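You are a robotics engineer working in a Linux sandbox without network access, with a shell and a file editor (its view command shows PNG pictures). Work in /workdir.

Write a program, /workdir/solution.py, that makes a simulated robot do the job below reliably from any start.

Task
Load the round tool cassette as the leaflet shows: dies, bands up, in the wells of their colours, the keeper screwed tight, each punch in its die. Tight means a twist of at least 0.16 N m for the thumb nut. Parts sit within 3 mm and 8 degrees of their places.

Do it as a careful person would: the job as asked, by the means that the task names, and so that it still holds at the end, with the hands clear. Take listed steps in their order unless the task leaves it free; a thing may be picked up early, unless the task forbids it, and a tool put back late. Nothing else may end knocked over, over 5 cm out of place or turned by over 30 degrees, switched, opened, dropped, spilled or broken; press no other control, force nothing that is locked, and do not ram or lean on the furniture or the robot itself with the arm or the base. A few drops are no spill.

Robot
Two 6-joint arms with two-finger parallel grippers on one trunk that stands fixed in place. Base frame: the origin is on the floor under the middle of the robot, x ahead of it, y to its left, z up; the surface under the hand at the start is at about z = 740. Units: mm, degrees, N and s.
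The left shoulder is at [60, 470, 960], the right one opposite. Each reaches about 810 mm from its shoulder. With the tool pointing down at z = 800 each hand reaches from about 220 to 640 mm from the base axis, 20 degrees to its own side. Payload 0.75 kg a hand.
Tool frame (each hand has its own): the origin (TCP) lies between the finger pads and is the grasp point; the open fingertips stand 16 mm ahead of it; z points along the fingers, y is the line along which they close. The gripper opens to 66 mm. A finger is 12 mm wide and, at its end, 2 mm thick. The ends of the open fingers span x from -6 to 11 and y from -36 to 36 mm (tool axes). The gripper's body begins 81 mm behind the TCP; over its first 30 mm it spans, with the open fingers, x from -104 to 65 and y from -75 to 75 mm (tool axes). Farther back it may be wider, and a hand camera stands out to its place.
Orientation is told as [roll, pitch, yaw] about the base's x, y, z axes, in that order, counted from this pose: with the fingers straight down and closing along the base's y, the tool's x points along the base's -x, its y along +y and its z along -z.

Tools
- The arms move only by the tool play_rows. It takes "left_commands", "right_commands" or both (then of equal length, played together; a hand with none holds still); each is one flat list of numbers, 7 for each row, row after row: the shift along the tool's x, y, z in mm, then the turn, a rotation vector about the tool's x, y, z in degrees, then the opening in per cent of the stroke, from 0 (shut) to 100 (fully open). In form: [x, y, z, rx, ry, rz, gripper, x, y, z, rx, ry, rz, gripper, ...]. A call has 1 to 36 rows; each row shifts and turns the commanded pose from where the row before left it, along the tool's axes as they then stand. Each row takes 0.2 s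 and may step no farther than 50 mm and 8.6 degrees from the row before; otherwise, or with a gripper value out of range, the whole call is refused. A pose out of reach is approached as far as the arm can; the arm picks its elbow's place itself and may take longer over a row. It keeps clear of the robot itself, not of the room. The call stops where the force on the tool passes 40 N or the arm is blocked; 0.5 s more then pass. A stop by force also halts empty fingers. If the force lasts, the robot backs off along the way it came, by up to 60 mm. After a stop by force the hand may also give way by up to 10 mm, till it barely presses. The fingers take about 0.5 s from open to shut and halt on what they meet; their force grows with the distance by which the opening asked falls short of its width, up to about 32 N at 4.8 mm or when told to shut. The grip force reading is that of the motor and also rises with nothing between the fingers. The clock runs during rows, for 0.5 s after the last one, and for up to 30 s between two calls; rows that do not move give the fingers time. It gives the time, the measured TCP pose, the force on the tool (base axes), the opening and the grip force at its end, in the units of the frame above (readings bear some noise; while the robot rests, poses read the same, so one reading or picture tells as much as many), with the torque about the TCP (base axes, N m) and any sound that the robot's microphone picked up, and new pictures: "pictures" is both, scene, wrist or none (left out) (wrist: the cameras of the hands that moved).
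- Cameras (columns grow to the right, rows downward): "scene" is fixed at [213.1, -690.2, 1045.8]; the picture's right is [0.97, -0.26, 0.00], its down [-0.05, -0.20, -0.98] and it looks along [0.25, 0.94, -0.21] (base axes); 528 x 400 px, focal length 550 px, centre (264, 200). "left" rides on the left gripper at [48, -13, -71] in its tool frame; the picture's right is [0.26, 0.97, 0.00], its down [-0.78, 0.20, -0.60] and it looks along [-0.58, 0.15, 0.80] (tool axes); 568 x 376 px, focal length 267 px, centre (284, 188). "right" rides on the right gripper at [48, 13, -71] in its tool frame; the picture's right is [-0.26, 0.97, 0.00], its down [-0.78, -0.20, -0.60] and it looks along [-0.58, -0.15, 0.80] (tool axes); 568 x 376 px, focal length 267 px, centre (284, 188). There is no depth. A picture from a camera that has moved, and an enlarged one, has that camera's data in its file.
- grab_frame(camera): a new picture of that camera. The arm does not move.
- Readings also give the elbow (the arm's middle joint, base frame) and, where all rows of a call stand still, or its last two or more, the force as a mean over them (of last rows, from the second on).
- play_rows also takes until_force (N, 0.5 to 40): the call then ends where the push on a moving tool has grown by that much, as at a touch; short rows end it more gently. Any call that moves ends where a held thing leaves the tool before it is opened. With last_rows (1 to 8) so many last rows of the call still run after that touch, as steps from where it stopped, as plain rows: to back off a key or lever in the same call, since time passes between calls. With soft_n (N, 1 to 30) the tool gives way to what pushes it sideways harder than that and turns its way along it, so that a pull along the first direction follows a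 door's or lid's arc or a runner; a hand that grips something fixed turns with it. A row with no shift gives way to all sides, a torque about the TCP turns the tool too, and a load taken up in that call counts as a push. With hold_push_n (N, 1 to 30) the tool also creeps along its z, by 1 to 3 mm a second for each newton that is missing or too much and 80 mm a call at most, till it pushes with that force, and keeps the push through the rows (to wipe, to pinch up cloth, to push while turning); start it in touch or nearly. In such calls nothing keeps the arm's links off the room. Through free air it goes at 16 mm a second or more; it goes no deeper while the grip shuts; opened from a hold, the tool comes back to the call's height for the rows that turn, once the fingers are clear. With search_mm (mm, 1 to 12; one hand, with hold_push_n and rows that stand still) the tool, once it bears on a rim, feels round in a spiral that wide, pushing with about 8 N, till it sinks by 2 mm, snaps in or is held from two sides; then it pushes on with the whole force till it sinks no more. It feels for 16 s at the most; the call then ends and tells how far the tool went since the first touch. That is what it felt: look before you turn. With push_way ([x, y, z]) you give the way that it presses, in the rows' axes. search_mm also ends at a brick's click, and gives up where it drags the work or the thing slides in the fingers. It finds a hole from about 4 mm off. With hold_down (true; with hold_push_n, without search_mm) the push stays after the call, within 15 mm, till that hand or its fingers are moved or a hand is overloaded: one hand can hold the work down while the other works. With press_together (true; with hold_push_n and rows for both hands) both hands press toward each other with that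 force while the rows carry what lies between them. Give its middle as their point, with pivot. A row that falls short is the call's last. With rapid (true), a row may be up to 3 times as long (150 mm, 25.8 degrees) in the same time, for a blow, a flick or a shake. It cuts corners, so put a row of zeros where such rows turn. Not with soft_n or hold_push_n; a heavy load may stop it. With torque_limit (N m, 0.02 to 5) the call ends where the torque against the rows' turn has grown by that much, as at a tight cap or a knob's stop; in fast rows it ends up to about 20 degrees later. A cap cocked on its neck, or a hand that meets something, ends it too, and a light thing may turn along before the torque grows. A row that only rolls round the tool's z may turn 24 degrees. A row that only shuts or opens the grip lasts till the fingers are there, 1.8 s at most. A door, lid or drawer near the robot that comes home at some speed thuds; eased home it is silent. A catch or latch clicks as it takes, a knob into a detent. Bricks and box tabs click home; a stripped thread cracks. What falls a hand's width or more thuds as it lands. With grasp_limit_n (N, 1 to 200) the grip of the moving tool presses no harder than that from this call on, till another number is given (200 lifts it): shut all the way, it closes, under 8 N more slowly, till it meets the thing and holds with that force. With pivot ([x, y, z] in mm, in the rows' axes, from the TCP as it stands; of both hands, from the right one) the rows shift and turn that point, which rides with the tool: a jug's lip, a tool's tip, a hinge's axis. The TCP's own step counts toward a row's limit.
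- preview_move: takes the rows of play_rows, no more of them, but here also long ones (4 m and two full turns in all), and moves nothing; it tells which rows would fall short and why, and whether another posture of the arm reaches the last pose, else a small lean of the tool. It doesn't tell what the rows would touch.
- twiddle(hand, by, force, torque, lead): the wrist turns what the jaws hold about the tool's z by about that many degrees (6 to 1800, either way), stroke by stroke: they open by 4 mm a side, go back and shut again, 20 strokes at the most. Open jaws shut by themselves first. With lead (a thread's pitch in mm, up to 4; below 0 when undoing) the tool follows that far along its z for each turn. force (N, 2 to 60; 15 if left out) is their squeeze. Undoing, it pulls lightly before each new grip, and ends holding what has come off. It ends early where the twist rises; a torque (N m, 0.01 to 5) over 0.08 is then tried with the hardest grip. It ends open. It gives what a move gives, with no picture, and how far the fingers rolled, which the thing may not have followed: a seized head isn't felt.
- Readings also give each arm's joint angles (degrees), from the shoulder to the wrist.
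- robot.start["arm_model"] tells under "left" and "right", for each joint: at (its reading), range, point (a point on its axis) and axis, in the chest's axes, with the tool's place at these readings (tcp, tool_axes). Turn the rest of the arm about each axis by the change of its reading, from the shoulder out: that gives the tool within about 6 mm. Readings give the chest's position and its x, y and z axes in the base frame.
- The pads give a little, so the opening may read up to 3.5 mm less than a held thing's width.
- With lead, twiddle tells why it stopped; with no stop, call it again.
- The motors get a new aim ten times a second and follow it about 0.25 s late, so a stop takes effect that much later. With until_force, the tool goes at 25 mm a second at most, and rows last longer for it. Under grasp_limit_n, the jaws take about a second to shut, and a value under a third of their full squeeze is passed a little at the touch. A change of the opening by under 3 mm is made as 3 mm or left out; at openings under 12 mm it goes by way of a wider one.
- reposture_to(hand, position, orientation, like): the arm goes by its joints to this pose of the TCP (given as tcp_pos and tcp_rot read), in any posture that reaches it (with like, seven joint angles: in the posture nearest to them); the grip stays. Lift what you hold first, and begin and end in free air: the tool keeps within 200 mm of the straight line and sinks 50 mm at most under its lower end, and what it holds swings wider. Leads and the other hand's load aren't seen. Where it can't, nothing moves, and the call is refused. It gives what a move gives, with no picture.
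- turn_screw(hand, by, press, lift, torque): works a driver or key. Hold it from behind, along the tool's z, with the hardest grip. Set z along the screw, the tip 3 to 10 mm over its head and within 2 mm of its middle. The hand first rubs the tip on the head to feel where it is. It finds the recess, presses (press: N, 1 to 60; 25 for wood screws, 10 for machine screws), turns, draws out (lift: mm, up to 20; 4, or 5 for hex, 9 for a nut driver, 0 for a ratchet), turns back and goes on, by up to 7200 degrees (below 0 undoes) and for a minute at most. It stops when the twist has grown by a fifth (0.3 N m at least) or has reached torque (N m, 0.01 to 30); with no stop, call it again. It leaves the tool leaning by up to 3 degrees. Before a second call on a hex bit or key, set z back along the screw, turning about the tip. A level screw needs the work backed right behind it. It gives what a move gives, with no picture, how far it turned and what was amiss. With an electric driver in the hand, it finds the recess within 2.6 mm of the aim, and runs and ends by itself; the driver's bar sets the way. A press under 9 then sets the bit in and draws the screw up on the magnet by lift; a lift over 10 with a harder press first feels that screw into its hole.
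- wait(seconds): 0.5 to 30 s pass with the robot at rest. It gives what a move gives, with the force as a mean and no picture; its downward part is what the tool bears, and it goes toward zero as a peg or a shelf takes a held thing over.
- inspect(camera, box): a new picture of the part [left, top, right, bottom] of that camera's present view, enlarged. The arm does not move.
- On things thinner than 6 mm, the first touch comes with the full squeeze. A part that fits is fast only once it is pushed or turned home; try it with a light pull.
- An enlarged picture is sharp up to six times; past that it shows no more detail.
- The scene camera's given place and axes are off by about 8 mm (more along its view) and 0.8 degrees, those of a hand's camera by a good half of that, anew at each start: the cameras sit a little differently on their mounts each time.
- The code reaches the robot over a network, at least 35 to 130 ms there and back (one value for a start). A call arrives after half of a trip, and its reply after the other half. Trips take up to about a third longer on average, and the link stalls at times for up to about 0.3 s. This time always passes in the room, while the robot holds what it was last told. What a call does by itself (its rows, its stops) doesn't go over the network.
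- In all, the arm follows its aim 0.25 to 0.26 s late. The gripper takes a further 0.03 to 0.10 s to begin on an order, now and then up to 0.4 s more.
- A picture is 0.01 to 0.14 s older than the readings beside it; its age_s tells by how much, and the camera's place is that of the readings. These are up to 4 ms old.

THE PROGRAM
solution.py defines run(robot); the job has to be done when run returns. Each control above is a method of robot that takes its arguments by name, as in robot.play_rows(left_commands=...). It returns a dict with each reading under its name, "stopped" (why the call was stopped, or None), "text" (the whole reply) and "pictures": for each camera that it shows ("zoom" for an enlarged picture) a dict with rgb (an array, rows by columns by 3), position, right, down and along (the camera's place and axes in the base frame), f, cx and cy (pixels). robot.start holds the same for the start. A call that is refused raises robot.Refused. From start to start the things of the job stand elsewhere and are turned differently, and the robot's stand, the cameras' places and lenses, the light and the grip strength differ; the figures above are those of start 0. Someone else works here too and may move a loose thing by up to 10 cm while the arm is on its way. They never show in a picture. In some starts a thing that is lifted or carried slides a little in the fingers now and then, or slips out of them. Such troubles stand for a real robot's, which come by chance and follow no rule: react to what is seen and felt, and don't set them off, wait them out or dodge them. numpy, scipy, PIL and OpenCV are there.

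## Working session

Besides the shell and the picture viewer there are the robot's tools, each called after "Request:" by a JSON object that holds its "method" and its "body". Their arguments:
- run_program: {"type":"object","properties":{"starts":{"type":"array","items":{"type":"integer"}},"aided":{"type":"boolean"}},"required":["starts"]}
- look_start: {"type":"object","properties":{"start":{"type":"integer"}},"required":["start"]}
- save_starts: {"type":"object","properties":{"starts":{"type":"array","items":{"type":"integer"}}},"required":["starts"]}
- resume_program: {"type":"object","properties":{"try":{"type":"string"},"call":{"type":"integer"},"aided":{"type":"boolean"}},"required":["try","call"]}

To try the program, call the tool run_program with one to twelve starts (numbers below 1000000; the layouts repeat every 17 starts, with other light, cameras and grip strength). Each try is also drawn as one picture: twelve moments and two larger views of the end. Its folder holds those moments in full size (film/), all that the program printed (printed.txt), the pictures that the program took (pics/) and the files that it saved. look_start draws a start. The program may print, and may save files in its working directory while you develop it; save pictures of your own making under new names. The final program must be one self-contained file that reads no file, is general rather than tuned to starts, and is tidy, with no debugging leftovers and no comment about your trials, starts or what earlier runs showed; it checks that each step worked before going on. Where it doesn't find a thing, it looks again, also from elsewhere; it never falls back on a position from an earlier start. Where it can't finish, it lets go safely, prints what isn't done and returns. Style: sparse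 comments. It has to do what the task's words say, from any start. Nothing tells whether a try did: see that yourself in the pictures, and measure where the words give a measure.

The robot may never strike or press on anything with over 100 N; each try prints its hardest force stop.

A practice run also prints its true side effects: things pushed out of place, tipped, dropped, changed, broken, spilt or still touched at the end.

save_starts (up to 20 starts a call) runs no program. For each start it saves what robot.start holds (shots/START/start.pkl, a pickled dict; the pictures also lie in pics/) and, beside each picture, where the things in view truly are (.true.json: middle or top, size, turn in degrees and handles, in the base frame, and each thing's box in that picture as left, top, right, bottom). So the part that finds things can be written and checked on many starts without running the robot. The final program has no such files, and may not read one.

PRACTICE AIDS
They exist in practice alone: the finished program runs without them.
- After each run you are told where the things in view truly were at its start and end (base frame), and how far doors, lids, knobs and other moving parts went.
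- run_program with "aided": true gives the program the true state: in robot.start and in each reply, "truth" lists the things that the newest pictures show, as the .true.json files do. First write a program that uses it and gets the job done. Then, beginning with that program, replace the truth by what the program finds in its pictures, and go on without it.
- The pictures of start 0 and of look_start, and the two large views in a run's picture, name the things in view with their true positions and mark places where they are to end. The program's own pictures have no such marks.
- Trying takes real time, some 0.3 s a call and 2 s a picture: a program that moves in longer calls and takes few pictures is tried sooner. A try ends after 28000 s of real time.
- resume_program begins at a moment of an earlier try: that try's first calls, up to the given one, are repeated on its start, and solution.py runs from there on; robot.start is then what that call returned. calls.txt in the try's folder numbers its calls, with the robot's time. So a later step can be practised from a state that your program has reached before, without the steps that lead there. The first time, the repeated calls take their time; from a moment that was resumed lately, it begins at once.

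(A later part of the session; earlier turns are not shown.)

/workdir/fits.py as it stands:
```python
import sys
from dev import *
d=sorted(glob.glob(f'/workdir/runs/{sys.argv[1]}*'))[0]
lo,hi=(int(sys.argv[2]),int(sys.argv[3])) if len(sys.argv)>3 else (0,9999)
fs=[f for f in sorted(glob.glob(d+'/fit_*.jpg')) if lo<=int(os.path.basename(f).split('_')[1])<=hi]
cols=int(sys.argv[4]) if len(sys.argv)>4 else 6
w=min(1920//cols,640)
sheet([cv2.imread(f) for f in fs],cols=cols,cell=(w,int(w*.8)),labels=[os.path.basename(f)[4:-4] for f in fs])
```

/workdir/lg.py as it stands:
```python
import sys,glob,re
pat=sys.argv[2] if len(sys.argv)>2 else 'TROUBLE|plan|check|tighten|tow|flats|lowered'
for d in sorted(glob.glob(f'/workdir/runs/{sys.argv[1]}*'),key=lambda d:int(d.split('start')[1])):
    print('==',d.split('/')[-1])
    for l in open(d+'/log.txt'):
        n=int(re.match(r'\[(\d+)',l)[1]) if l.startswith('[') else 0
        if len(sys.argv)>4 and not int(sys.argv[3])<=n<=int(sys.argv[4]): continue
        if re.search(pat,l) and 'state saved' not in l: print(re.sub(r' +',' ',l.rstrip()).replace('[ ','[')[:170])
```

Request:
{"method": "run_program", "body": {"starts": [332,321,349,355,341,342,343,344,345,346,347,348], "aided": true}}

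```text
start 332: the program ran to its end; ended at 561 s after 339 calls; force stops 0; side effects: none; picture: runs/043_start332/film.png
truly, at the start (base frame, mm): cassette base middle [350.0, -37.0, 769.0], turned 36.0 degrees; red upsetting die middle [511.0, 141.0, 753.0], turned 86.0 degrees; red upsetting punch middle [572.0, -12.0, 771.0], turned -165.0 degrees; yellow hexagon die middle [576.0, 137.0, 753.0], turned 60.0 degrees; yellow hexagon punch middle [450.0, 149.0, 771.0], turned 113.0 degrees; blue piercing die middle [516.0, 10.0, 753.0], turned 107.0 degrees; blue piercing punch middle [459.0, 47.0, 771.0], turned 166.0 degrees; keeper disc middle [311.0, -214.0, 748.0], turned -103.0 degrees; thumb nut middle [511.0, -345.0, 748.0], turned 149.0 degrees; punch stand middle [510.0, -185.0, 752.0], turned -90.0 degrees; carbide segment middle [345.0, -437.0, 754.0], turned 110.0 degrees; carbide segment middle [410.0, -437.0, 754.0], turned -110.0 degrees
truly, at the end (base frame, mm): cassette base middle [330.0, -49.0, 769.0], turned 22.0 degrees; red upsetting die middle [317.0, -18.0, 759.0], turned 68.0 degrees; red upsetting punch middle [317.0, -18.0, 787.0], turned -119.0 degrees; yellow hexagon die middle [310.0, -75.0, 759.0], turned -9.0 degrees; yellow hexagon punch middle [310.0, -75.0, 787.0], turned 111.0 degrees; blue piercing die middle [363.0, -54.0, 759.0], turned 136.0 degrees; blue piercing punch middle [363.0, -55.0, 787.0], turned 173.0 degrees; keeper disc middle [330.0, -49.0, 780.0], turned -100.0 degrees; thumb nut middle [330.0, -49.0, 797.0], turned 132.0 degrees; carbide segment middle [345.0, -437.0, 754.0], turned 110.0 degrees; carbide segment middle [345.0, -495.0, 754.0], turned -10.0 degrees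; carbide segment middle [410.0, -437.0, 754.0], turned -110.0 degrees; carbide segment middle [410.0, -495.0, 754.0], turned 10.0 degrees; carbide segment middle [475.0, -437.0, 754.0], turned 40.0 degrees; carbide segment middle [475.0, -495.0, 754.0], turned 175.0 degrees; flanged casing middle [415.0, -620.0, 757.0], turned -90.0 degrees
The wrist reads a twist of 0.34 N m at the nut.
The cassette is loaded.

start 321: the program ran to its end; ended at 580 s after 399 calls; force stops 0; side effects: none; picture: runs/043_start321/film.png
truly, at the start (base frame, mm): cassette base middle [370.0, 24.0, 769.0], turned 180.0 degrees; red upsetting die middle [290.0, 220.0, 753.0], turned -17.0 degrees; red upsetting punch middle [580.0, -121.0, 771.0], turned 52.0 degrees; yellow hexagon die middle [516.0, 46.0, 753.0], turned -30.0 degrees; yellow hexagon punch middle [525.0, -16.0, 771.0], turned 1.0 degrees; blue piercing die middle [516.0, 284.0, 753.0], turned -103.0 degrees; blue piercing punch middle [344.0, -99.0, 771.0], turned 70.0 degrees; keeper disc middle [383.0, -251.0, 748.0], turned 128.0 degrees; thumb nut middle [577.0, -178.0, 748.0], turned -46.0 degrees; punch stand middle [510.0, -135.0, 752.0], turned -90.0 degrees; carbide segment middle [410.0, -387.0, 754.0], turned -110.0 degrees; carbide segment middle [345.0, -387.0, 754.0], turned 110.0 degrees; carbide segment middle [475.0, -387.0, 754.0], turned 40.0 degrees; carbide segment middle [410.0, -445.0, 754.0], turned 10.0 degrees; carbide segment middle [345.0, -445.0, 754.0], turned -10.0 degrees; carbide segment middle [475.0, -445.0, 754.0], turned 175.0 degrees
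truly, at the end (base frame, mm): cassette base middle [360.0, 19.0, 769.0], turned 170.0 degrees; red upsetting die middle [355.0, -13.0, 759.0], turned -69.0 degrees; red upsetting punch middle [354.0, -13.0, 787.0], turned 57.0 degrees; yellow hexagon die middle [391.0, 31.0, 759.0], turned -99.0 degrees; yellow hexagon punch middle [391.0, 31.0, 787.0], turned -39.0 degrees; blue piercing die middle [334.0, 41.0, 759.0], turned -112.0 degrees; blue piercing punch middle [334.0, 41.0, 787.0], turned 123.0 degrees; keeper disc middle [360.0, 20.0, 780.0], turned 171.0 degrees; thumb nut middle [360.0, 19.0, 797.0], turned 169.0 degrees; carbide segment middle [345.0, -445.0, 754.0], turned -10.0 degrees; carbide segment middle [345.0, -387.0, 754.0], turned 110.0 degrees; carbide segment middle [410.0, -445.0, 754.0], turned 10.0 degrees; carbide segment middle [410.0, -387.0, 754.0], turned -110.0 degrees; flanged casing middle [415.0, -570.0, 757.0], turned -90.0 degrees; carbide segment middle [475.0, -445.0, 754.0], turned 175.0 degrees; carbide segment middle [475.0, -387.0, 754.0], turned 40.0 degrees
the red die is not where it was
The wrist reads a twist of 0.33 N m at the nut.
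The cassette is loaded.

start 349: the program ran to its end; ended at 520 s after 330 calls; force stops 0; side effects: none; picture: runs/043_start349/film.png
truly, at the start (base frame, mm): cassette base middle [350.0, -37.0, 769.0], turned 36.0 degrees; red upsetting die middle [511.0, 141.0, 753.0], turned 86.0 degrees; red upsetting punch middle [572.0, -12.0, 771.0], turned -166.0 degrees; yellow hexagon die middle [576.0, 137.0, 753.0], turned 60.0 degrees; yellow hexagon punch middle [450.0, 149.0, 771.0], turned 113.0 degrees; blue piercing die middle [516.0, 10.0, 753.0], turned 107.0 degrees; blue piercing punch middle [459.0, 47.0, 771.0], turned 166.0 degrees; keeper disc middle [311.0, -214.0, 748.0], turned -103.0 degrees; thumb nut middle [511.0, -345.0, 748.0], turned 149.0 degrees; punch stand middle [510.0, -185.0, 752.0], turned -90.0 degrees; carbide segment middle [345.0, -437.0, 754.0], turned 110.0 degrees; carbide segment middle [410.0, -437.0, 754.0], turned -110.0 degrees; carbide segment middle [475.0, -437.0, 754.0], turned 40.0 degrees; carbide segment middle [345.0, -495.0, 754.0], turned -10.0 degrees; carbide segment middle [410.0, -495.0, 754.0], turned 10.0 degrees; leaflet middle [731.0, -74.0, 873.0], turned -93.0 degrees
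truly, at the end (base frame, mm): cassette base middle [349.0, -39.0, 769.0], turned 37.0 degrees; red upsetting die middle [330.0, -13.0, 759.0], turned 68.0 degrees; red upsetting punch middle [330.0, -13.0, 787.0], turned -87.0 degrees; yellow hexagon die middle [337.0, -70.0, 759.0], turned 5.0 degrees; yellow hexagon punch middle [337.0, -70.0, 787.0], turned 65.0 degrees; blue piercing die middle [382.0, -36.0, 759.0], turned 142.0 degrees; blue piercing punch middle [382.0, -36.0, 787.0], turned -174.0 degrees; keeper disc middle [349.0, -39.0, 780.0], turned -84.0 degrees; thumb nut middle [349.0, -39.0, 797.0], turned 147.0 degrees; carbide segment middle [345.0, -437.0, 754.0], turned 110.0 degrees; carbide segment middle [345.0, -495.0, 754.0], turned -10.0 degrees; carbide segment middle [410.0, -437.0, 754.0], turned -110.0 degrees; carbide segment middle [410.0, -495.0, 754.0], turned 10.0 degrees; carbide segment middle [475.0, -437.0, 754.0], turned 40.0 degrees; flanged casing middle [415.0, -620.0, 757.0], turned -90.0 degrees
The wrist reads a twist of 0.32 N m at the nut.
The cassette is loaded.

start 355: the program ran to its end; ended at 663 s after 458 calls; force stops 0; side effects: none; picture: runs/043_start355/film.png
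truly, at the start (base frame, mm): cassette base middle [370.0, 24.0, 769.0], turned 180.0 degrees; red upsetting die middle [290.0, 220.0, 753.0], turned -17.0 degrees; red upsetting punch middle [580.0, -121.0, 771.0], turned 52.0 degrees; yellow hexagon die middle [516.0, 46.0, 753.0], turned -30.0 degrees; yellow hexagon punch middle [525.0, -16.0, 771.0], turned 1.0 degrees; blue piercing die middle [516.0, 284.0, 753.0], turned -103.0 degrees; blue piercing punch middle [344.0, -99.0, 771.0], turned 70.0 degrees; keeper disc middle [383.0, -251.0, 748.0], turned 128.0 degrees; thumb nut middle [577.0, -178.0, 748.0], turned -46.0 degrees; carbide segment middle [475.0, -387.0, 754.0], turned 40.0 degrees; carbide segment middle [410.0, -387.0, 754.0], turned -110.0 degrees; punch stand middle [510.0, -135.0, 752.0], turned -90.0 degrees; carbide segment middle [345.0, -387.0, 754.0], turned 110.0 degrees; carbide segment middle [475.0, -445.0, 754.0], turned 175.0 degrees; carbide segment middle [410.0, -445.0, 754.0], turned 10.0 degrees; carbide segment middle [345.0, -445.0, 754.0], turned -10.0 degrees
truly, at the end (base frame, mm): cassette base middle [367.0, 19.0, 769.0], turned 175.0 degrees; red upsetting die middle [364.0, -14.0, 759.0], turned -34.0 degrees; red upsetting punch middle [364.0, -14.0, 787.0], turned 59.0 degrees; yellow hexagon die middle [397.0, 33.0, 759.0], turned -96.0 degrees; yellow hexagon punch middle [398.0, 33.0, 787.0], turned -36.0 degrees; blue piercing die middle [341.0, 38.0, 759.0], turned -93.0 degrees; blue piercing punch middle [340.0, 38.0, 787.0], turned 134.0 degrees; keeper disc middle [367.0, 19.0, 780.0], turned 174.0 degrees; thumb nut middle [367.0, 19.0, 797.0], turned -111.0 degrees; carbide segment middle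 [345.0, -445.0, 754.0], turned -10.0 degrees; carbide segment middle [345.0, -387.0, 754.0], turned 110.0 degrees; carbide segment middle [410.0, -445.0, 754.0], turned 10.0 degrees; carbide segment middle [410.0, -387.0, 754.0], turned -110.0 degrees; flanged casing middle [415.0, -570.0, 757.0], turned -90.0 degrees; carbide segment middle [475.0, -445.0, 754.0], turned 175.0 degrees; carbide segment middle [475.0, -387.0, 754.0], turned 40.0 degrees
the base is not where it was
The wrist reads a twist of 0.26 N m at the nut.
The cassette is loaded.

start 341: the program ran to its end; ended at 627 s after 418 calls; force stops 0; side effects: none; picture: runs/043_start341/film.png
truly, at the start (base frame, mm): cassette base middle [362.0, 151.0, 769.0], turned -62.0 degrees; red upsetting die middle [466.0, 304.0, 753.0], turned -140.0 degrees; red upsetting punch middle [452.0, -100.0, 771.0], turned 144.0 degrees; yellow hexagon die middle [441.0, -35.0, 753.0], turned 95.0 degrees; yellow hexagon punch middle [535.0, 178.0, 771.0], turned -87.0 degrees; blue piercing die middle [370.0, 398.0, 753.0], turned 166.0 degrees; blue piercing punch middle [529.0, 111.0, 771.0], turned 139.0 degrees; keeper disc middle [318.0, -23.0, 748.0], turned -80.0 degrees; thumb nut middle [302.0, -129.0, 748.0], turned -54.0 degrees; punch stand middle [510.0, -35.0, 752.0], turned -90.0 degrees; carbide segment middle [345.0, -287.0, 754.0], turned 110.0 degrees; carbide segment middle [410.0, -287.0, 754.0], turned -110.0 degrees; carbide segment middle [475.0, -287.0, 754.0], turned 40.0 degrees; carbide segment middle [345.0, -345.0, 754.0], turned -10.0 degrees; carbide segment middle [410.0, -345.0, 754.0], turned 10.0 degrees; leaflet middle [695.0, 188.0, 873.0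], turned -92.0 degrees
truly, at the end (base frame, mm): cassette base middle [362.0, 152.0, 769.0], turned -63.0 degrees; red upsetting die middle [391.0, 167.0, 759.0], turned -124.0 degrees; red upsetting punch middle [391.0, 167.0, 787.0], turned -141.0 degrees; yellow hexagon die middle [334.0, 170.0, 759.0], turned 146.0 degrees; yellow hexagon punch middle [334.0, 169.0, 787.0], turned -94.0 degrees; blue piercing die middle [360.0, 119.0, 759.0], turned 114.0 degrees; blue piercing punch middle [360.0, 119.0, 787.0], turned 127.0 degrees; keeper disc middle [362.0, 152.0, 780.0], turned -61.0 degrees; thumb nut middle [362.0, 152.0, 797.0], turned -22.0 degrees; carbide segment middle [345.0, -345.0, 754.0], turned -10.0 degrees; flanged casing middle [415.0, -470.0, 757.0], turned -90.0 degrees; carbide segment middle [345.0, -287.0, 754.0], turned 110.0 degrees; carbide segment middle [410.0, -345.0, 754.0], turned 10.0 degrees; carbide segment middle [410.0, -287.0, 754.0], turned -110.0 degrees; clamp ring middle [415.0, -595.0, 748.0], turned -70.0 degrees; carbide segment middle [475.0, -345.0, 754.0], turned 175.0 degrees
The wrist reads a twist of 0.33 N m at the nut.
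The cassette is loaded.

start 342: the program ran to its end; ended at 559 s after 371 calls; force stops 0; side effects: none; picture: runs/043_start342/film.png
truly, at the start (base frame, mm): cassette base middle [433.0, 126.0, 769.0], turned -88.0 degrees; red upsetting die middle [314.0, 355.0, 753.0], turned -156.0 degrees; red upsetting punch middle [528.0, 73.0, 771.0], turned 80.0 degrees; yellow hexagon die middle [341.0, 248.0, 753.0], turned -161.0 degrees; yellow hexagon punch middle [280.0, -133.0, 771.0], turned -111.0 degrees; blue piercing die middle [402.0, 300.0, 753.0], turned 161.0 degrees; blue piercing punch middle [380.0, -129.0, 771.0], turned -80.0 degrees; keeper disc middle [379.0, -26.0, 748.0], turned -86.0 degrees; thumb nut middle [482.0, 248.0, 748.0], turned 150.0 degrees; carbide segment middle [345.0, -287.0, 754.0], turned 110.0 degrees; punch stand middle [510.0, -35.0, 752.0], turned -90.0 degrees; carbide segment middle [410.0, -287.0, 754.0], turned -110.0 degrees; carbide segment middle [345.0, -345.0, 754.0], turned -10.0 degrees; carbide segment middle [475.0, -287.0, 754.0], turned 40.0 degrees; carbide segment middle [410.0, -345.0, 754.0], turned 10.0 degrees
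truly, at the end (base frame, mm): cassette base middle [431.0, 128.0, 769.0], turned -91.0 degrees; red upsetting die middle [464.0, 128.0, 759.0], turned -164.0 degrees; red upsetting punch middle [464.0, 128.0, 787.0], turned 99.0 degrees; yellow hexagon die middle [415.0, 156.0, 759.0], turned 180.0 degrees; yellow hexagon punch middle [415.0, 156.0, 787.0], turned -61.0 degrees; blue piercing die middle [415.0, 100.0, 759.0], turned 89.0 degrees; blue piercing punch middle [415.0, 100.0, 787.0], turned -3.0 degrees; keeper disc middle [431.0, 128.0, 780.0], turned -89.0 degrees; thumb nut middle [431.0, 128.0, 797.0], turned 147.0 degrees; carbide segment middle [345.0, -345.0, 754.0], turned -10.0 degrees; flanged casing middle [415.0, -470.0, 757.0], turned -90.0 degrees; carbide segment middle [410.0, -345.0, 754.0], turned 10.0 degrees; carbide segment middle [345.0, -287.0, 754.0], turned 110.0 degrees; carbide segment middle [410.0, -287.0, 754.0], turned -110.0 degrees; clamp ring middle [415.0, -595.0, 748.0], turned -70.0 degrees; carbide segment middle [475.0, -345.0, 754.0], turned 175.0 degrees
The wrist reads a twist of 0.35 N m at the nut.
The cassette is loaded.

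start 343: the program ran to its end; ended at 654 s after 434 calls; force stops 0; side effects: none; picture: runs/043_start343/film.png
truly, at the start (base frame, mm): cassette base middle [484.0, 333.0, 769.0], turned 0.0 degrees; red upsetting die middle [301.0, 233.0, 753.0], turned -171.0 degrees; red upsetting punch middle [505.0, -184.0, 771.0], turned 100.0 degrees; yellow hexagon die middle [336.0, 141.0, 753.0], turned 47.0 degrees; yellow hexagon punch middle [426.0, 191.0, 771.0], turned -128.0 degrees; blue piercing die middle [485.0, 127.0, 753.0], turned -72.0 degrees; blue piercing punch middle [422.0, -117.0, 771.0], turned -150.0 degrees; keeper disc middle [452.0, 6.0, 748.0], turned -75.0 degrees; thumb nut middle [559.0, 148.0, 748.0], turned 147.0 degrees; punch stand middle [560.0, -35.0, 752.0], turned -90.0 degrees; carbide segment middle [395.0, -287.0, 754.0], turned 110.0 degrees; carbide segment middle [460.0, -287.0, 754.0], turned -110.0 degrees; carbide segment middle [525.0, -287.0, 754.0], turned 40.0 degrees; carbide segment middle [395.0, -345.0, 754.0], turned -10.0 degrees; carbide segment middle [460.0, -345.0, 754.0], turned 10.0 degrees; carbide segment middle [525.0, -345.0, 754.0], turned 175.0 degrees
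truly, at the end (base frame, mm): cassette base middle [483.0, 334.0, 769.0], turned -2.0 degrees; red upsetting die middle [484.0, 366.0, 759.0], turned 155.0 degrees; red upsetting punch middle [484.0, 367.0, 787.0], turned 109.0 degrees; yellow hexagon die middle [454.0, 318.0, 759.0], turned 87.0 degrees; yellow hexagon punch middle [454.0, 318.0, 787.0], turned -96.0 degrees; blue piercing die middle [512.0, 317.0, 759.0], turned -82.0 degrees; blue piercing punch middle [512.0, 317.0, 787.0], turned -102.0 degrees; keeper disc middle [483.0, 334.0, 780.0], turned -1.0 degrees; thumb nut middle [483.0, 334.0, 797.0], turned -35.0 degrees; carbide segment middle [395.0, -345.0, 754.0], turned -10.0 degrees; flanged casing middle [465.0, -470.0, 757.0], turned -90.0 degrees; carbide segment middle [395.0, -287.0, 754.0], turned 110.0 degrees; carbide segment middle [460.0, -345.0, 754.0], turned 10.0 degrees; carbide segment middle [460.0, -287.0, 754.0], turned -110.0 degrees; clamp ring middle [465.0, -595.0, 748.0], turned -70.0 degrees; carbide segment middle [525.0, -345.0, 754.0], turned 175.0 degrees
The wrist reads a twist of 0.32 N m at the nut.
The cassette is loaded.

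start 344: the program ran to its end; ended at 559 s after 379 calls; force stops 0; side effects: none; picture: runs/043_start344/film.png
truly, at the start (base frame, mm): cassette base middle [401.0, 104.0, 769.0], turned -89.0 degrees; red upsetting die middle [529.0, 75.0, 753.0], turned -174.0 degrees; red upsetting punch middle [448.0, -16.0, 771.0], turned 141.0 degrees; yellow hexagon die middle [283.0, 75.0, 753.0], turned 157.0 degrees; yellow hexagon punch middle [518.0, -137.0, 771.0], turned 41.0 degrees; blue piercing die middle [479.0, 358.0, 753.0], turned 135.0 degrees; blue piercing punch middle [548.0, 247.0, 771.0], turned 57.0 degrees; keeper disc middle [356.0, -49.0, 748.0], turned 87.0 degrees; thumb nut middle [334.0, 247.0, 748.0], turned 169.0 degrees; punch stand middle [510.0, -35.0, 752.0], turned -90.0 degrees; carbide segment middle [345.0, -287.0, 754.0], turned 110.0 degrees; leaflet middle [729.0, 129.0, 873.0], turned -87.0 degrees; carbide segment middle [345.0, -345.0, 754.0], turned -10.0 degrees; carbide segment middle [410.0, -345.0, 754.0], turned 10.0 degrees
truly, at the end (base frame, mm): cassette base middle [400.0, 104.0, 769.0], turned -91.0 degrees; red upsetting die middle [433.0, 104.0, 759.0], turned -138.0 degrees; red upsetting punch middle [433.0, 104.0, 787.0], turned 159.0 degrees; yellow hexagon punch middle [384.0, 134.0, 787.0], turned 60.0 degrees; blue piercing die middle [383.0, 76.0, 759.0], turned 73.0 degrees; blue piercing punch middle [383.0, 76.0, 787.0], turned 112.0 degrees; keeper disc middle [400.0, 104.0, 780.0], turned 149.0 degrees; thumb nut middle [400.0, 104.0, 797.0], turned 172.0 degrees; carbide segment middle [345.0, -345.0, 754.0], turned -10.0 degrees; flanged casing middle [415.0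, -470.0, 757.0], turned -90.0 degrees; carbide segment middle [410.0, -345.0, 754.0], turned 10.0 degrees; carbide segment middle [345.0, -287.0, 754.0], turned 110.0 degrees; clamp ring middle [415.0, -595.0, 748.0], turned -70.0 degrees; carbide segment middle [475.0, -345.0, 754.0], turned 175.0 degrees; core pin middle [515.0, -661.0, 779.0], turned -90.0 degrees
The wrist reads a twist of 0.31 N m at the nut.
The cassette is loaded.

start 345: the program ran to its end; ended at 701 s after 466 calls; force stops 0; side effects: none; picture: runs/043_start345/film.png
truly, at the start (base frame, mm): cassette base middle [490.0, 58.0, 769.0], turned -91.0 degrees; red upsetting die middle [403.0, 274.0, 753.0], turned -59.0 degrees; red upsetting punch middle [535.0, -35.0, 771.0], turned 68.0 degrees; yellow hexagon die middle [547.0, 220.0, 753.0], turned 98.0 degrees; yellow hexagon punch middle [635.0, -66.0, 749.0], turned 135.0 degrees; blue piercing die middle [321.0, 139.0, 753.0], turned -144.0 degrees; blue piercing punch middle [527.0, 151.0, 771.0], turned -65.0 degrees; keeper disc middle [366.0, -212.0, 748.0], turned 141.0 degrees; thumb nut middle [333.0, 24.0, 748.0], turned 5.0 degrees; carbide segment middle [395.0, -387.0, 754.0], turned 110.0 degrees; carbide segment middle [460.0, -387.0, 754.0], turned -110.0 degrees; punch stand middle [601.0, -167.0, 752.0], turned -75.0 degrees; carbide segment middle [395.0, -445.0, 754.0], turned -10.0 degrees; carbide segment middle [525.0, -387.0, 754.0], turned 40.0 degrees; carbide segment middle [460.0, -445.0, 754.0], turned 10.0 degrees
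truly, at the end (base frame, mm): cassette base middle [467.0, 81.0, 769.0], turned -91.0 degrees; red upsetting die middle [500.0, 80.0, 759.0], turned 3.0 degrees; red upsetting punch middle [500.0, 80.0, 787.0], turned 95.0 degrees; yellow hexagon die middle [451.0, 109.0, 759.0], turned 118.0 degrees; yellow hexagon punch middle [451.0, 109.0, 787.0], turned 178.0 degrees; blue piercing die middle [450.0, 52.0, 759.0], turned -164.0 degrees; blue piercing punch middle [451.0, 52.0, 787.0], turned -101.0 degrees; keeper disc middle [467.0, 80.0, 780.0], turned 150.0 degrees; thumb nut middle [467.0, 81.0, 797.0], turned 24.0 degrees; carbide segment middle [395.0, -445.0, 754.0], turned -10.0 degrees; carbide segment middle [395.0, -387.0, 754.0], turned 110.0 degrees; carbide segment middle [460.0, -445.0, 754.0], turned 10.0 degrees; carbide segment middle [460.0, -387.0, 754.0], turned -110.0 degrees; flanged casing middle [465.0, -570.0, 757.0], turned -90.0 degrees; carbide segment middle [525.0, -445.0, 754.0], turned 175.0 degrees; carbide segment middle [525.0, -387.0, 754.0], turned 40.0 degrees
The wrist reads a twist of 0.33 N m at the nut.
The cassette is loaded.

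start 346: the program ran to its end; ended at 451 s after 295 calls; force stops 0; side effects: none; picture: runs/043_start346/film.png
truly, at the start (base frame, mm): cassette base middle [475.0, 77.0, 769.0], turned -89.0 degrees; red upsetting die middle [576.0, 152.0, 753.0], turned -85.0 degrees; red upsetting punch middle [553.0, 214.0, 771.0], turned -132.0 degrees; yellow hexagon die middle [293.0, 303.0, 753.0], turned -5.0 degrees; yellow hexagon punch middle [405.0, 181.0, 771.0], turned -20.0 degrees; blue piercing die middle [576.0, 73.0, 753.0], turned -169.0 degrees; blue piercing punch middle [446.0, -205.0, 771.0], turned 115.0 degrees; keeper disc middle [405.0, -76.0, 748.0], turned -89.0 degrees; thumb nut middle [319.0, 15.0, 748.0], turned 143.0 degrees; punch stand middle [560.0, -85.0, 752.0], turned -90.0 degrees; carbide segment middle [395.0, -337.0, 754.0], turned 110.0 degrees; carbide segment middle [460.0, -337.0, 754.0], turned -110.0 degrees
truly, at the end (base frame, mm): cassette base middle [473.0, 79.0, 769.0], turned -92.0 degrees; red upsetting die middle [506.0, 78.0, 759.0], turned -51.0 degrees; red upsetting punch middle [506.0, 78.0, 787.0], turned -111.0 degrees; yellow hexagon die middle [458.0, 108.0, 759.0], turned -2.0 degrees; yellow hexagon punch middle [458.0, 108.0, 787.0], turned -2.0 degrees; blue piercing die middle [456.0, 51.0, 759.0], turned -122.0 degrees; blue piercing punch middle [457.0, 51.0, 787.0], turned 180.0 degrees; keeper disc middle [474.0, 79.0, 780.0], turned -92.0 degrees; thumb nut middle [473.0, 79.0, 797.0], turned 163.0 degrees; carbide segment middle [395.0, -395.0, 754.0], turned -10.0 degrees; carbide segment middle [395.0, -337.0, 754.0], turned 110.0 degrees; carbide segment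 middle [460.0, -395.0, 754.0], turned 10.0 degrees; flanged casing middle [465.0, -520.0, 757.0], turned -90.0 degrees; carbide segment middle [460.0, -337.0, 754.0], turned -110.0 degrees; carbide segment middle [525.0, -395.0, 754.0], turned 175.0 degrees; carbide segment middle [525.0, -337.0, 754.0], turned 40.0 degrees
The wrist reads a twist of 0.32 N m at the nut.
The cassette is loaded.

start 347: the program ran to its end; ended at 793 s after 487 calls; force stops 0; side effects: none; picture: runs/043_start347/film.png
truly, at the start (base frame, mm): cassette base middle [378.0, 126.0, 769.0], turned -100.0 degrees; red upsetting die middle [318.0, 356.0, 753.0], turned -41.0 degrees; red upsetting punch middle [530.0, 166.0, 771.0], turned 178.0 degrees; yellow hexagon die middle [396.0, 297.0, 753.0], turned -2.0 degrees; yellow hexagon punch middle [531.0, 113.0, 771.0], turned -125.0 degrees; blue piercing die middle [503.0, 328.0, 753.0], turned -164.0 degrees; blue piercing punch middle [257.0, -130.0, 771.0], turned -76.0 degrees; keeper disc middle [392.0, -38.0, 748.0], turned -1.0 degrees; thumb nut middle [286.0, -7.0, 748.0], turned -115.0 degrees; punch stand middle [510.0, -35.0, 752.0], turned -90.0 degrees; carbide segment middle [345.0, -287.0, 754.0], turned 110.0 degrees; carbide segment middle [410.0, -287.0, 754.0], turned -110.0 degrees; carbide segment middle [345.0, -345.0, 754.0], turned -10.0 degrees; carbide segment middle [475.0, -287.0, 754.0], turned 40.0 degrees; carbide segment middle [410.0, -345.0, 754.0], turned 10.0 degrees; leaflet middle [752.0, 95.0, 873.0], turned -103.0 degrees
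truly, at the end (base frame, mm): cassette base middle [377.0, 126.0, 769.0], turned -100.0 degrees; red upsetting punch middle [409.0, 120.0, 787.0], turned -167.0 degrees; yellow hexagon die middle [366.0, 157.0, 759.0], turned -10.0 degrees; yellow hexagon punch middle [366.0, 157.0, 787.0], turned -129.0 degrees; blue piercing die middle [356.0, 100.0, 759.0], turned 137.0 degrees; blue piercing punch middle [356.0, 100.0, 787.0], turned -123.0 degrees; keeper disc middle [377.0, 126.0, 780.0], turned 20.0 degrees; thumb nut middle [377.0, 126.0, 797.0], turned -93.0 degrees; carbide segment middle [345.0, -345.0, 754.0], turned -10.0 degrees; flanged casing middle [415.0, -470.0, 757.0], turned -90.0 degrees; carbide segment middle [410.0, -345.0, 754.0], turned 10.0 degrees; carbide segment middle [345.0, -287.0, 754.0], turned 110.0 degrees; carbide segment middle [410.0, -287.0, 754.0], turned -110.0 degrees; clamp ring middle [415.0, -595.0, 748.0], turned -70.0 degrees; carbide segment middle [475.0, -345.0, 754.0], turned 175.0 degrees; carbide segment middle [475.0, -287.0, 754.0], turned 40.0 degrees
The wrist reads a twist of 0.32 N m at the nut.
right hand: stopped in row 5 (right hand): the held thing left the tool; the commanded pose is now the measured one
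left hand: out of reach
left hand: out of reach
right hand: out of reach
the blue punch is not where it was
the blue punch is not where it was
the blue punch is not where it was
no hand can bring the blue punch to its place
no hand can bring the blue punch to its place
no hand can bring the blue punch to its place
The cassette is loaded.

start 348: the program ran to its end; ended at 740 s after 488 calls; force stops 0; side effects: none; picture: runs/043_start348/film.png
truly, at the start (base frame, mm): cassette base middle [383.0, 29.0, 769.0], turned 94.0 degrees; red upsetting die middle [511.0, 175.0, 753.0], turned -127.0 degrees; red upsetting punch middle [423.0, 154.0, 771.0], turned 45.0 degrees; yellow hexagon die middle [519.0, 271.0, 753.0], turned 125.0 degrees; yellow hexagon punch middle [587.0, -174.0, 771.0], turned -79.0 degrees; blue piercing die middle [349.0, 282.0, 753.0], turned 101.0 degrees; blue piercing punch middle [595.0, -216.0, 771.0], turned -73.0 degrees; keeper disc middle [353.0, -140.0, 748.0], turned -177.0 degrees; thumb nut middle [257.0, -57.0, 748.0], turned -54.0 degrees; punch stand middle [510.0, -85.0, 752.0], turned -90.0 degrees; carbide segment middle [345.0, -337.0, 754.0], turned 110.0 degrees; carbide segment middle [410.0, -337.0, 754.0], turned -110.0 degrees; carbide segment middle [345.0, -395.0, 754.0], turned -10.0 degrees; carbide segment middle [410.0, -395.0, 754.0], turned 10.0 degrees; leaflet middle [709.0, 95.0, 873.0], turned -79.0 degrees
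truly, at the end (base frame, mm): cassette base middle [381.0, 33.0, 769.0], turned 92.0 degrees; red upsetting die middle [348.0, 31.0, 759.0], turned -82.0 degrees; red upsetting punch middle [348.0, 31.0, 787.0], turned 55.0 degrees; yellow hexagon die middle [399.0, 5.0, 759.0], turned 122.0 degrees; yellow hexagon punch middle [399.0, 4.0, 787.0], turned -58.0 degrees; blue piercing die middle [397.0, 62.0, 759.0], turned 41.0 degrees; blue piercing punch middle [397.0, 62.0, 787.0], turned -61.0 degrees; keeper disc middle [381.0, 33.0, 780.0], turned -148.0 degrees; thumb nut middle [381.0, 33.0, 797.0], turned -48.0 degrees; carbide segment middle [345.0, -395.0, 754.0], turned -10.0 degrees; carbide segment middle [345.0, -337.0, 754.0], turned 110.0 degrees; carbide segment middle [410.0, -395.0, 754.0], turned 10.0 degrees; flanged casing middle [415.0, -520.0, 757.0], turned -90.0 degrees; carbide segment middle [410.0, -337.0, 754.0], turned -110.0 degrees; carbide segment middle [475.0, -395.0, 754.0], turned 175.0 degrees; carbide segment middle [475.0, -337.0, 754.0], turned 40.0 degrees
The wrist reads a twist of 0.26 N m at the nut.
The cassette is loaded.
```

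```bash
cd /workdir; python3 lg.py 043 'lowered 2.0|TROUBLE' | grep -v 'blue punch' | cut -c1-110; python3 lg.py 043_start347 'TROUBLE|plan|TRUTH blue punch|rummage|confirm blue|fit blue punch|travel' 330 490 | cut -c1-150 | head -70
```

```text
== 043_start321
[70 85s] TROUBLE the red die is not where it was
[226 295s] lowered 2.0 [0.21 0.71 7.33] [0.8, 0.9, 9.5]
== 043_start332
[168 229s] lowered 2.0 [0.45 -0.9 7.58] [-8.5, -10.9, 9.4]
== 043_start341
[223 303s] lowered 2.0 [0.33 0.19 7.64] [2.5, -3.3, 14.1]
== 043_start342
[218 270s] lowered 2.0 [0.53 -0.05 7.43] [-15.9, 16.1, 7.0]
== 043_start343
[169 226s] lowered 2.0 [0.37 0.09 7.69] [0.2, 0.7, 12.1]
== 043_start344
[179 220s] lowered 2.0 [-0.3 0.35 7.6 ] [-6.1, 6.0, 12.7]
== 043_start345
[179 252s] lowered 2.0 [0.5 -0.65 7.64] [-17.7, 16.9, 7.0]
== 043_start346
[160 206s] lowered 2.0 [0.52 0.23 7.61] [8.7, -6.8, 12.1]
== 043_start347
[155 193s] lowered 2.0 [0.49 -0.43 7.23] [4.9, -4.0, 13.1]
[274 412s] TROUBLE right hand: stopped in row 5 (right hand): the held thing left the tool; the commanded pose
[297 455s] TROUBLE left hand: out of reach
[302 466s] TROUBLE left hand: out of reach
[306 482s] TROUBLE right hand: out of reach
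== 043_start348
[240 336s] lowered 2.0 [-0.04 -0.38 7.71] [3.4, -4.3, 10.0]
== 043_start349
[195 253s] lowered 2.0 [0.53 0.48 7.77] [3.1, 4.7, 11.6]
== 043_start355
[170 224s] TROUBLE the base is not where it was
[215 307s] lowered 2.0 [-0.01 0.25 5.87] [-14.7, -22.6, 3.8]
== 043_start347
[330 519s] rummage blue punch 0.65 [377.65 -28.42 749.07 9.55 -88.81 -8.31] 0.5 True
[330 519s] travel right [270. -440. 1090.] level 87 room 42.7 rows 12
[331 524s] travel left [250. 220. 950.] level 88 room 50.0 rows 9
[333 526s] travel left [380. 220. 950.] level 88 room 48.0 rows 6
[335 529s] travel left [470. 220. 950.] level 89 room 124.5 rows 5
[338 531s] confirm blue punch [(0.14, 0)] [670.95 129.01 740. 0. ]
[338 531s] travel left [270. 440. 1090.] level 89 room 130.0 rows 11
[339 535s] travel right [470. -130. 950.] level 89 room 130.1 rows 13
[342 538s] confirm blue punch [(0.27, 0)] [627.88 -42.17 740. 0. ]
[342 538s] travel right [380. -130. 950.] level 89 room 124.0 rows 4
[345 540s] confirm blue punch [(0.21, 0)] [626.77 -43.09 740. 0. ]
[345 540s] travel right [250. -130. 950.] level 88 room 50.0 rows 6
[348 543s] rummage blue punch 0.47 [329.35 -17.35 717.56 19. -10.35 -0.08] -23.3 True
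[349 543s] rummage blue punch 0.56 [298.04 26.35 840.16 -89.41 102.67 0.35] 50.0 False
[349 543s] travel right [270. -440. 1090.] level 87 room 50.8 rows 11
[350 550s] travel left [286.67 330. 950. ] level 87 room 76.2 rows 7
[352 552s] travel left [343.33 330. 950. ] level 0 room 77.5 rows 4
[354 554s] travel left [470. 330. 950.] level 89 room 101.2 rows 5
[356 556s] travel left [270. 440. 1090.] level 90 room 129.3 rows 9
[357 559s] travel right [470. -240. 950.] level 89 room 138.9 rows 11
[359 562s] travel right [343.33 -240. 950. ] level 90 room 99.0 rows 5
[361 564s] travel right [286.67 -240. 950. ] level 0 room 76.2 rows 4
[364 566s] rummage blue punch 0.7 [378.23 -27.97 749.7 0.19 -89.7 1.13] 0.8 True
[364 566s] travel right [270. -440. 1090.] level 87 room 77.3 rows 9
[365 571s] travel left [286.67 110. 950. ] level 88 room 76.2 rows 12
[368 574s] rummage blue punch 0.63 [378.81 -30.35 748.41 -4.4 -89.18 4.33] -0.3 True
[369 574s] rummage blue punch 0.79 [334.89 96.79 809.11 -1.04 150.86 4.63] 11.5 True
[369 574s] travel left [343.33 110. 950. ] level 88 room 68.1 rows 4
[371 579s] travel left [470. 110. 950.] level 89 room 100.5 rows 5
[373 581s] travel left [270. 440. 1090.] level 90 room 140.3 rows 13
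[374 585s] travel right [470. -20. 950.] level 89 room 140.6 rows 16
[377 589s] confirm blue punch [(0.24, 0)] [627.21 -36.52 740. 0. ]
[377 589s] travel right [343.33 -20. 950. ] level 90 room 99.0 rows 5
[380 591s] confirm blue punch [(0.22, 0)] [624.37 -38.01 740. 0. ]
[380 591s] travel right [286.67 -20. 950. ] level 0 room 76.2 rows 4
[383 594s] rummage blue punch 0.57 [377.33 -28.7 749.8 -0.22 -88.88 0.57] 1.1 True
[384 594s] rummage blue punch 0.56 [341.83 88.37 795.55 -134.01 77.65 -3.02] -3.3 True
[384 594s] travel right [333.21 -50.05 925. ] level 0 room 70.7 rows 10
[387 600s] confirm blue punch [(0.16, 0), (0.51, 90), (0.31, 90)] [377.17 -28.34 740. 180. ]
[387 600s] fit blue punch 90 0.51 miss [-0.77 -0.84 0.45 0.38 0.14 0.21] surprise 0.2
[387 600s] TRUTH blue punch [352.0, -27.0, 749.0] 91.0 90 | believed loose 90 [347.15 -28.99 748.96] -180
[387 600s] plan blue punch right cost 17.0 lean 55 yaw 0 open 40.0 rest None
[387 600s] travel right [222.78 -29.84 842.16] level 88 room 3.0 rows 14
[389 608s] fit blue punch 90 0.01 miss [1.15 0.29 -1.49 0.07 -0.12 0.04] surprise 0.5
[390 608s] fit blue punch 90 0.01 miss [0.01 -0.32 -0.53 0.08 0.04 0.05] surprise 0.2
[390 608s] TROUBLE the blue punch is not where it was
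[392 614s] TRUTH blue punch [352.0, -27.0, 749.0] 91.0 90 | believed lost 90 [0. 0. 31.] 0
[392 614s] travel right [333.51 -49.94 925. ] level 258 room 3.0 rows 18
[395 618s] confirm blue punch [(0.18, 0), (0.52, 90), (0.32, 90)] [377.79 -28.1 740. 180. ]
[395 618s] fit blue punch 90 0.52 miss [-0.02 -0.7 0.29 0.5 0.39 -0.2 ] surprise 0.6
[395 618s] TRUTH blue punch [352.0, -27.0, 749.0] 91.0 90 | believed loose 90 [348.24 -28.88 749.04] -179
[395 618s] plan blue punch right cost 16.9 lean 55 yaw 1 open 40.0 rest None
[395 618s] travel right [223.87 -29.97 842.23] level 88 room 3.0 rows 14
[397 627s] fit blue punch 90 0.06 miss [0.3 0.29 -0.54 0.04 1.85 0.2 ] surprise 5.0
[398 627s] fit blue punch 90 0.06 miss [0.99 0.91 -0.36 0.56 1.85 0.44] surprise 5.1
[398 627s] TROUBLE the blue punch is not where it was
[400 632s] TRUTH blue punch [352.0, -27.0, 749.0] 91.0 90 | believed lost 90 [0. 0. 31.] 0
[400 632s] travel right [334.56 -49.81 925. ] level 198 room 0.3 rows 15
[403 636s] confirm blue punch [(0.18, 0), (0.4, 90), (0.35, 90)] [379.36 -26.81 740. 180. ]
[403 636s] travel right [319.88 -31.47 925. ] level 0 room 66.8 rows 8
[406 640s] confirm blue punch [(0.24, 0), (0.58, 90), (0.36, 90)] [378.85 -28.98 740. 180. ]
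[406 640s] fit blue punch 90 0.58 miss [0.05 -0.07 0.72 0.31 -0.92 -0.09] surprise 1.4
[406 640s] TRUTH blue punch [352.0, -27.0, 749.0] 91.0 90 | believed loose 90 [345.76 -29.37 748.88] -180
[406 640s] plan blue punch right cost 17.0 lean 55 yaw 0 open 40.0 rest None
[406 640s] travel right [221.39 -30.04 842.08] level 88 room 3.0 rows 18
[408 649s] fit blue punch 90 0.01 miss [-0.27 0.03 -1.88 0.31 0.12 0.17] surprise 0.5
[409 649s] fit blue punch 90 0.02 miss [-0.7 -0.11 2.53 -0.23 -0.07 -0.11] surprise 0.6
[409 649s] TROUBLE the blue punch is not where it was
[411 654s] TRUTH blue punch [352.0, -27.0, 749.0] 91.0 90 | believed lost 90 [0. 0. 31.] 0
```

```bash
cd /workdir && python3 lg.py 043_start347 '.' 262 332 | grep -v 'travel\|hover\|put' | cut -c1-160 | head -50; echo; python3 lg.py 043_start347 'TROUBLE|plan|TRUTH blue punch|rummage|fit blue punch' 411 490 | cut -c1-150 | head -30; python3 fits.py 043_start347 386 398 4
```

```text
== 043_start347
[262 391s] lowered -5.0 [0.35 -1.13 -0.66] [3.7, -3.3, 12.6]
[266 395s] fit base 0 0.77 miss [0.05 0.02 -0.24 -0.01 -0.05 1. ] surprise 3.4
[266 395s] check red punch 0.75 [-0.51 -0.1 -0.06 0.42 0.42 0. ]
[266 395s] judge red punch [-0.51 -0.1 -0.06 0.42 0.42 0. ] True
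[266 395s] TRUTH red punch [409.0, 120.0, 787.0] -167.0 1 | believed seated 0 [405.37 118.25 787.13] 20
[266 395s] TRUTH base [377.0, 126.0, 769.0] -100.0 0 | believed loose 0 [372.87 124.01 769.13] -100
[266 395s] plan blue punch right cost 2.8 lean 20 yaw 120 open 40.0 rest None
[269 404s] fit blue punch 0 0.66 miss [-2.08 -1.19 -0.63 -0.53 -0.01 -0.14] surprise 1.6
[271 406s] fit blue punch 0 0.65 miss [-0.13 1.26 -0.7 -0.1 -0.07 -0.3 ] surprise 1.4
[272 408s] at grip [0.3 -0.15 0.76]
[274 412s] TROUBLE right hand: stopped in row 5 (right hand): the held thing left the tool; the commanded pose is now the measured one
[276 415s] TRUTH blue punch [269.0, -9.0, 749.0] 80.0 90 | believed lost 0 [0. 0. 31.] 0
[276 415s] TRUTH base [377.0, 126.0, 769.0] -100.0 0 | believed loose 0 [372.09 123.01 769.13] -100
[279 418s] confirm blue punch [(0.63, 90), (0.43, 90)] [293.29 -19.73 740. 168. ]
[279 418s] distinct blue punch 46 50
[279 418s] fit blue punch 90 0.63 miss [-1.79 3.42 0.06 1.17 -1.03 -0.03] surprise 2.2
[279 418s] TRUTH blue punch [269.0, -9.0, 749.0] 80.0 90 | believed loose 90 [262.29 -9.19 748.63] 169
[279 418s] TRUTH base [377.0, 126.0, 769.0] -100.0 0 | believed loose 0 [372.49 123.26 769.14] -100
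[279 418s] plan blue punch right cost 20.2 lean 0 yaw -11 open 40.0 rest (array([376., -30., 749.]), 90)
[281 426s] fit blue punch 90 0.62 miss [-0.3 -1.11 0.13 0.27 0.9 0.22] surprise 2.6
[283 427s] fit blue punch 90 0.6 miss [0.5 0.16 -0.07 -0.07 0.49 0.12] surprise 1.8
[284 429s] at grip [0.52 -1.05 -0.47]
[287 432s] held blue punch 0.71 [0.09 -0.12 0.32 -0.09 -0.24 0.01] gap 16.8
[289 435s] held blue punch 0.71 [0.01 0.01 0. -0. 0.04 0.01] gap 16.8
[291 438s] down [-0.11 -2.9 -1.72 -0.34 0.43 -0.41]
[295 442s] fit blue punch 90 0.55 miss [0.02 -2.71 0.25 -0.13 0.15 -0.04] surprise 0.6
[295 442s] TRUTH blue punch [352.0, -27.0, 749.0] 91.0 90 | believed loose 90 [347.07 -29.25 749.06] -180
[295 442s] TRUTH base [377.0, 126.0, 769.0] -100.0 0 | believed loose 0 [372.54 123.62 769.13] -100
[295 442s] plan blue punch left cost 13.6 lean 50 yaw 0 open 40.0 rest None
[297 455s] TROUBLE left hand: out of reach
[299 459s] TRUTH blue punch [352.0, -27.0, 749.0] 91.0 90 | believed loose 90 [347.07 -29.25 749.06] -180
[299 459s] TRUTH base [377.0, 126.0, 769.0] -100.0 0 | believed loose 0 [372.54 123.62 769.13] -100
[299 459s] plan blue punch left cost 13.6 lean 50 yaw 0 open 40.0 rest None
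[301 465s] fit blue punch 90 0.65 miss [-0.78 0.18 -1.07 -0.11 -0.07 -0.07] surprise 0.6
[302 466s] TROUBLE left hand: out of reach
[304 470s] TRUTH blue punch [352.0, -27.0, 749.0] 91.0 90 | believed loose 90 [346.84 -29.1 748.98] -180
[304 470s] TRUTH base [377.0, 126.0, 769.0] -100.0 0 | believed loose 0 [372.65 123.67 769.15] -100
[304 470s] plan blue punch right cost 17.0 lean 55 yaw 0 open 40.0 rest None
[306 482s] TROUBLE right hand: out of reach
[308 486s] TRUTH blue punch [352.0, -27.0, 749.0] 91.0 90 | believed lost 90 [0. 0. 31.] 0
[308 486s] TRUTH base [377.0, 126.0, 769.0] -100.0 0 | believed loose 0 [372.65 123.67 769.15] -100
[319 502s] rummage blue punch 0.53 [377.42 -29.21 748.54 0.51 -88.9 0.31] -0.1 True
[319 502s] distinct blue punch 46 50
[320 502s] rummage blue punch 0.56 [328.01 15.45 866.23 -140.65 -20.98 -15.45] 73.4 False
[323 508s] rummage blue punch 0.55 [377.74 -29.86 747.91 0.18 -88.85 0.69] -0.8 True
[323 508s] distinct blue punch 47 50
[324 508s] rummage blue punch 0.44 [328.86 67.65 799.84 -82.56 111.19 -3.63] 8.3 True
[327 514s] rummage blue punch 0.5 [340.53 62.84 821.14 -137.91 27.38 -4.67] 28.4 True
[330 519s] rummage blue punch 0.65 [377.65 -28.42 749.07 9.55 -88.81 -8.31] 0.5 True

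== 043_start347
[411 654s] TRUTH blue punch [352.0, -27.0, 749.0] 91.0 90 | believed lost 90 [0. 0. 31.] 0
[414 658s] fit blue punch 90 0.51 miss [-0.21 -1.08 0.36 0.37 0.34 -0.06] surprise 0.5
[414 658s] TRUTH blue punch [352.0, -27.0, 749.0] 91.0 90 | believed lost 90 [0. 0. 31.] 0
[426 673s] rummage blue punch 0.51 [377.38 -28.36 748.85 0.47 -89.71 0.19] -0.1 True
[427 673s] rummage blue punch 0.47 [325.13 69.13 801.56 -80.83 110.71 -6.3 ] 10.9 True
[430 679s] rummage blue punch 0.58 [377.04 -28.93 749.01 0.46 -88.89 0.5 ] 0.3 True
[431 679s] rummage blue punch 0.65 [347.06 76.03 797.88 -121.53 67.48 19.46] 6.9 True
[435 686s] rummage blue punch 0.47 [353.76 100.41 776.67 37.11 -12.83 0.22] 35.1 True
[438 691s] rummage blue punch 0.65 [377.48 -27.89 749.93 9.56 -88.77 -8.37] 1.3 True
[455 716s] rummage blue punch 0.5 [338.83 -17.13 716.26 17.04 -18.69 -1.18] -25.0 True
[456 716s] rummage blue punch 0.58 [328.19 67.08 791.4 -126.5 38.7 -3.46] 3.9 True
[456 716s] TRUTH blue punch [352.0, -27.0, 749.0] 91.0 90 | believed askew 0 [336.19 88.59 770.56] 70
[456 716s] TROUBLE no hand can bring the blue punch to its place
[457 726s] TRUTH blue punch [352.0, -27.0, 749.0] 91.0 90 | believed askew 0 [336.19 88.59 770.56] 70
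[457 726s] TROUBLE no hand can bring the blue punch to its place
[458 733s] TRUTH blue punch [352.0, -27.0, 749.0] 91.0 90 | believed askew 0 [336.19 88.59 770.56] 70
[458 733s] TROUBLE no hand can bring the blue punch to its place
[459 740s] TRUTH blue punch [352.0, -27.0, 749.0] 91.0 90 | believed lost 0 [0. 0. 31.] 0
[463 747s] fit blue punch 90 0.68 miss [-0.68 -0.95 -0.69 0.02 0.93 0.36] surprise 0.9
[463 747s] TRUTH blue punch [352.0, -27.0, 749.0] 91.0 90 | believed loose 90 [351.13 -30.41 749.03] -180
[463 747s] plan blue punch left cost 15.7 lean -30 yaw -180 open 40.0 rest None
[465 756s] fit blue punch 90 0.59 miss [-0.01 -0.59 -1.71 -0.04 -0.54 0.11] surprise 1.0
[467 758s] fit blue punch 90 0.61 miss [0.6 0.26 -0.32 -0.05 -0.19 -0.06] surprise 1.0
[471 763s] TRUTH blue punch [352.0, -28.0, 792.0] 94.0 90 | believed held 90 [0. 0. 31.] 0
[486 787s] TRUTH blue punch [356.0, 100.0, 787.0] -123.0 0 | believed seated 0 [351.42 98.33 787.12] 50
```

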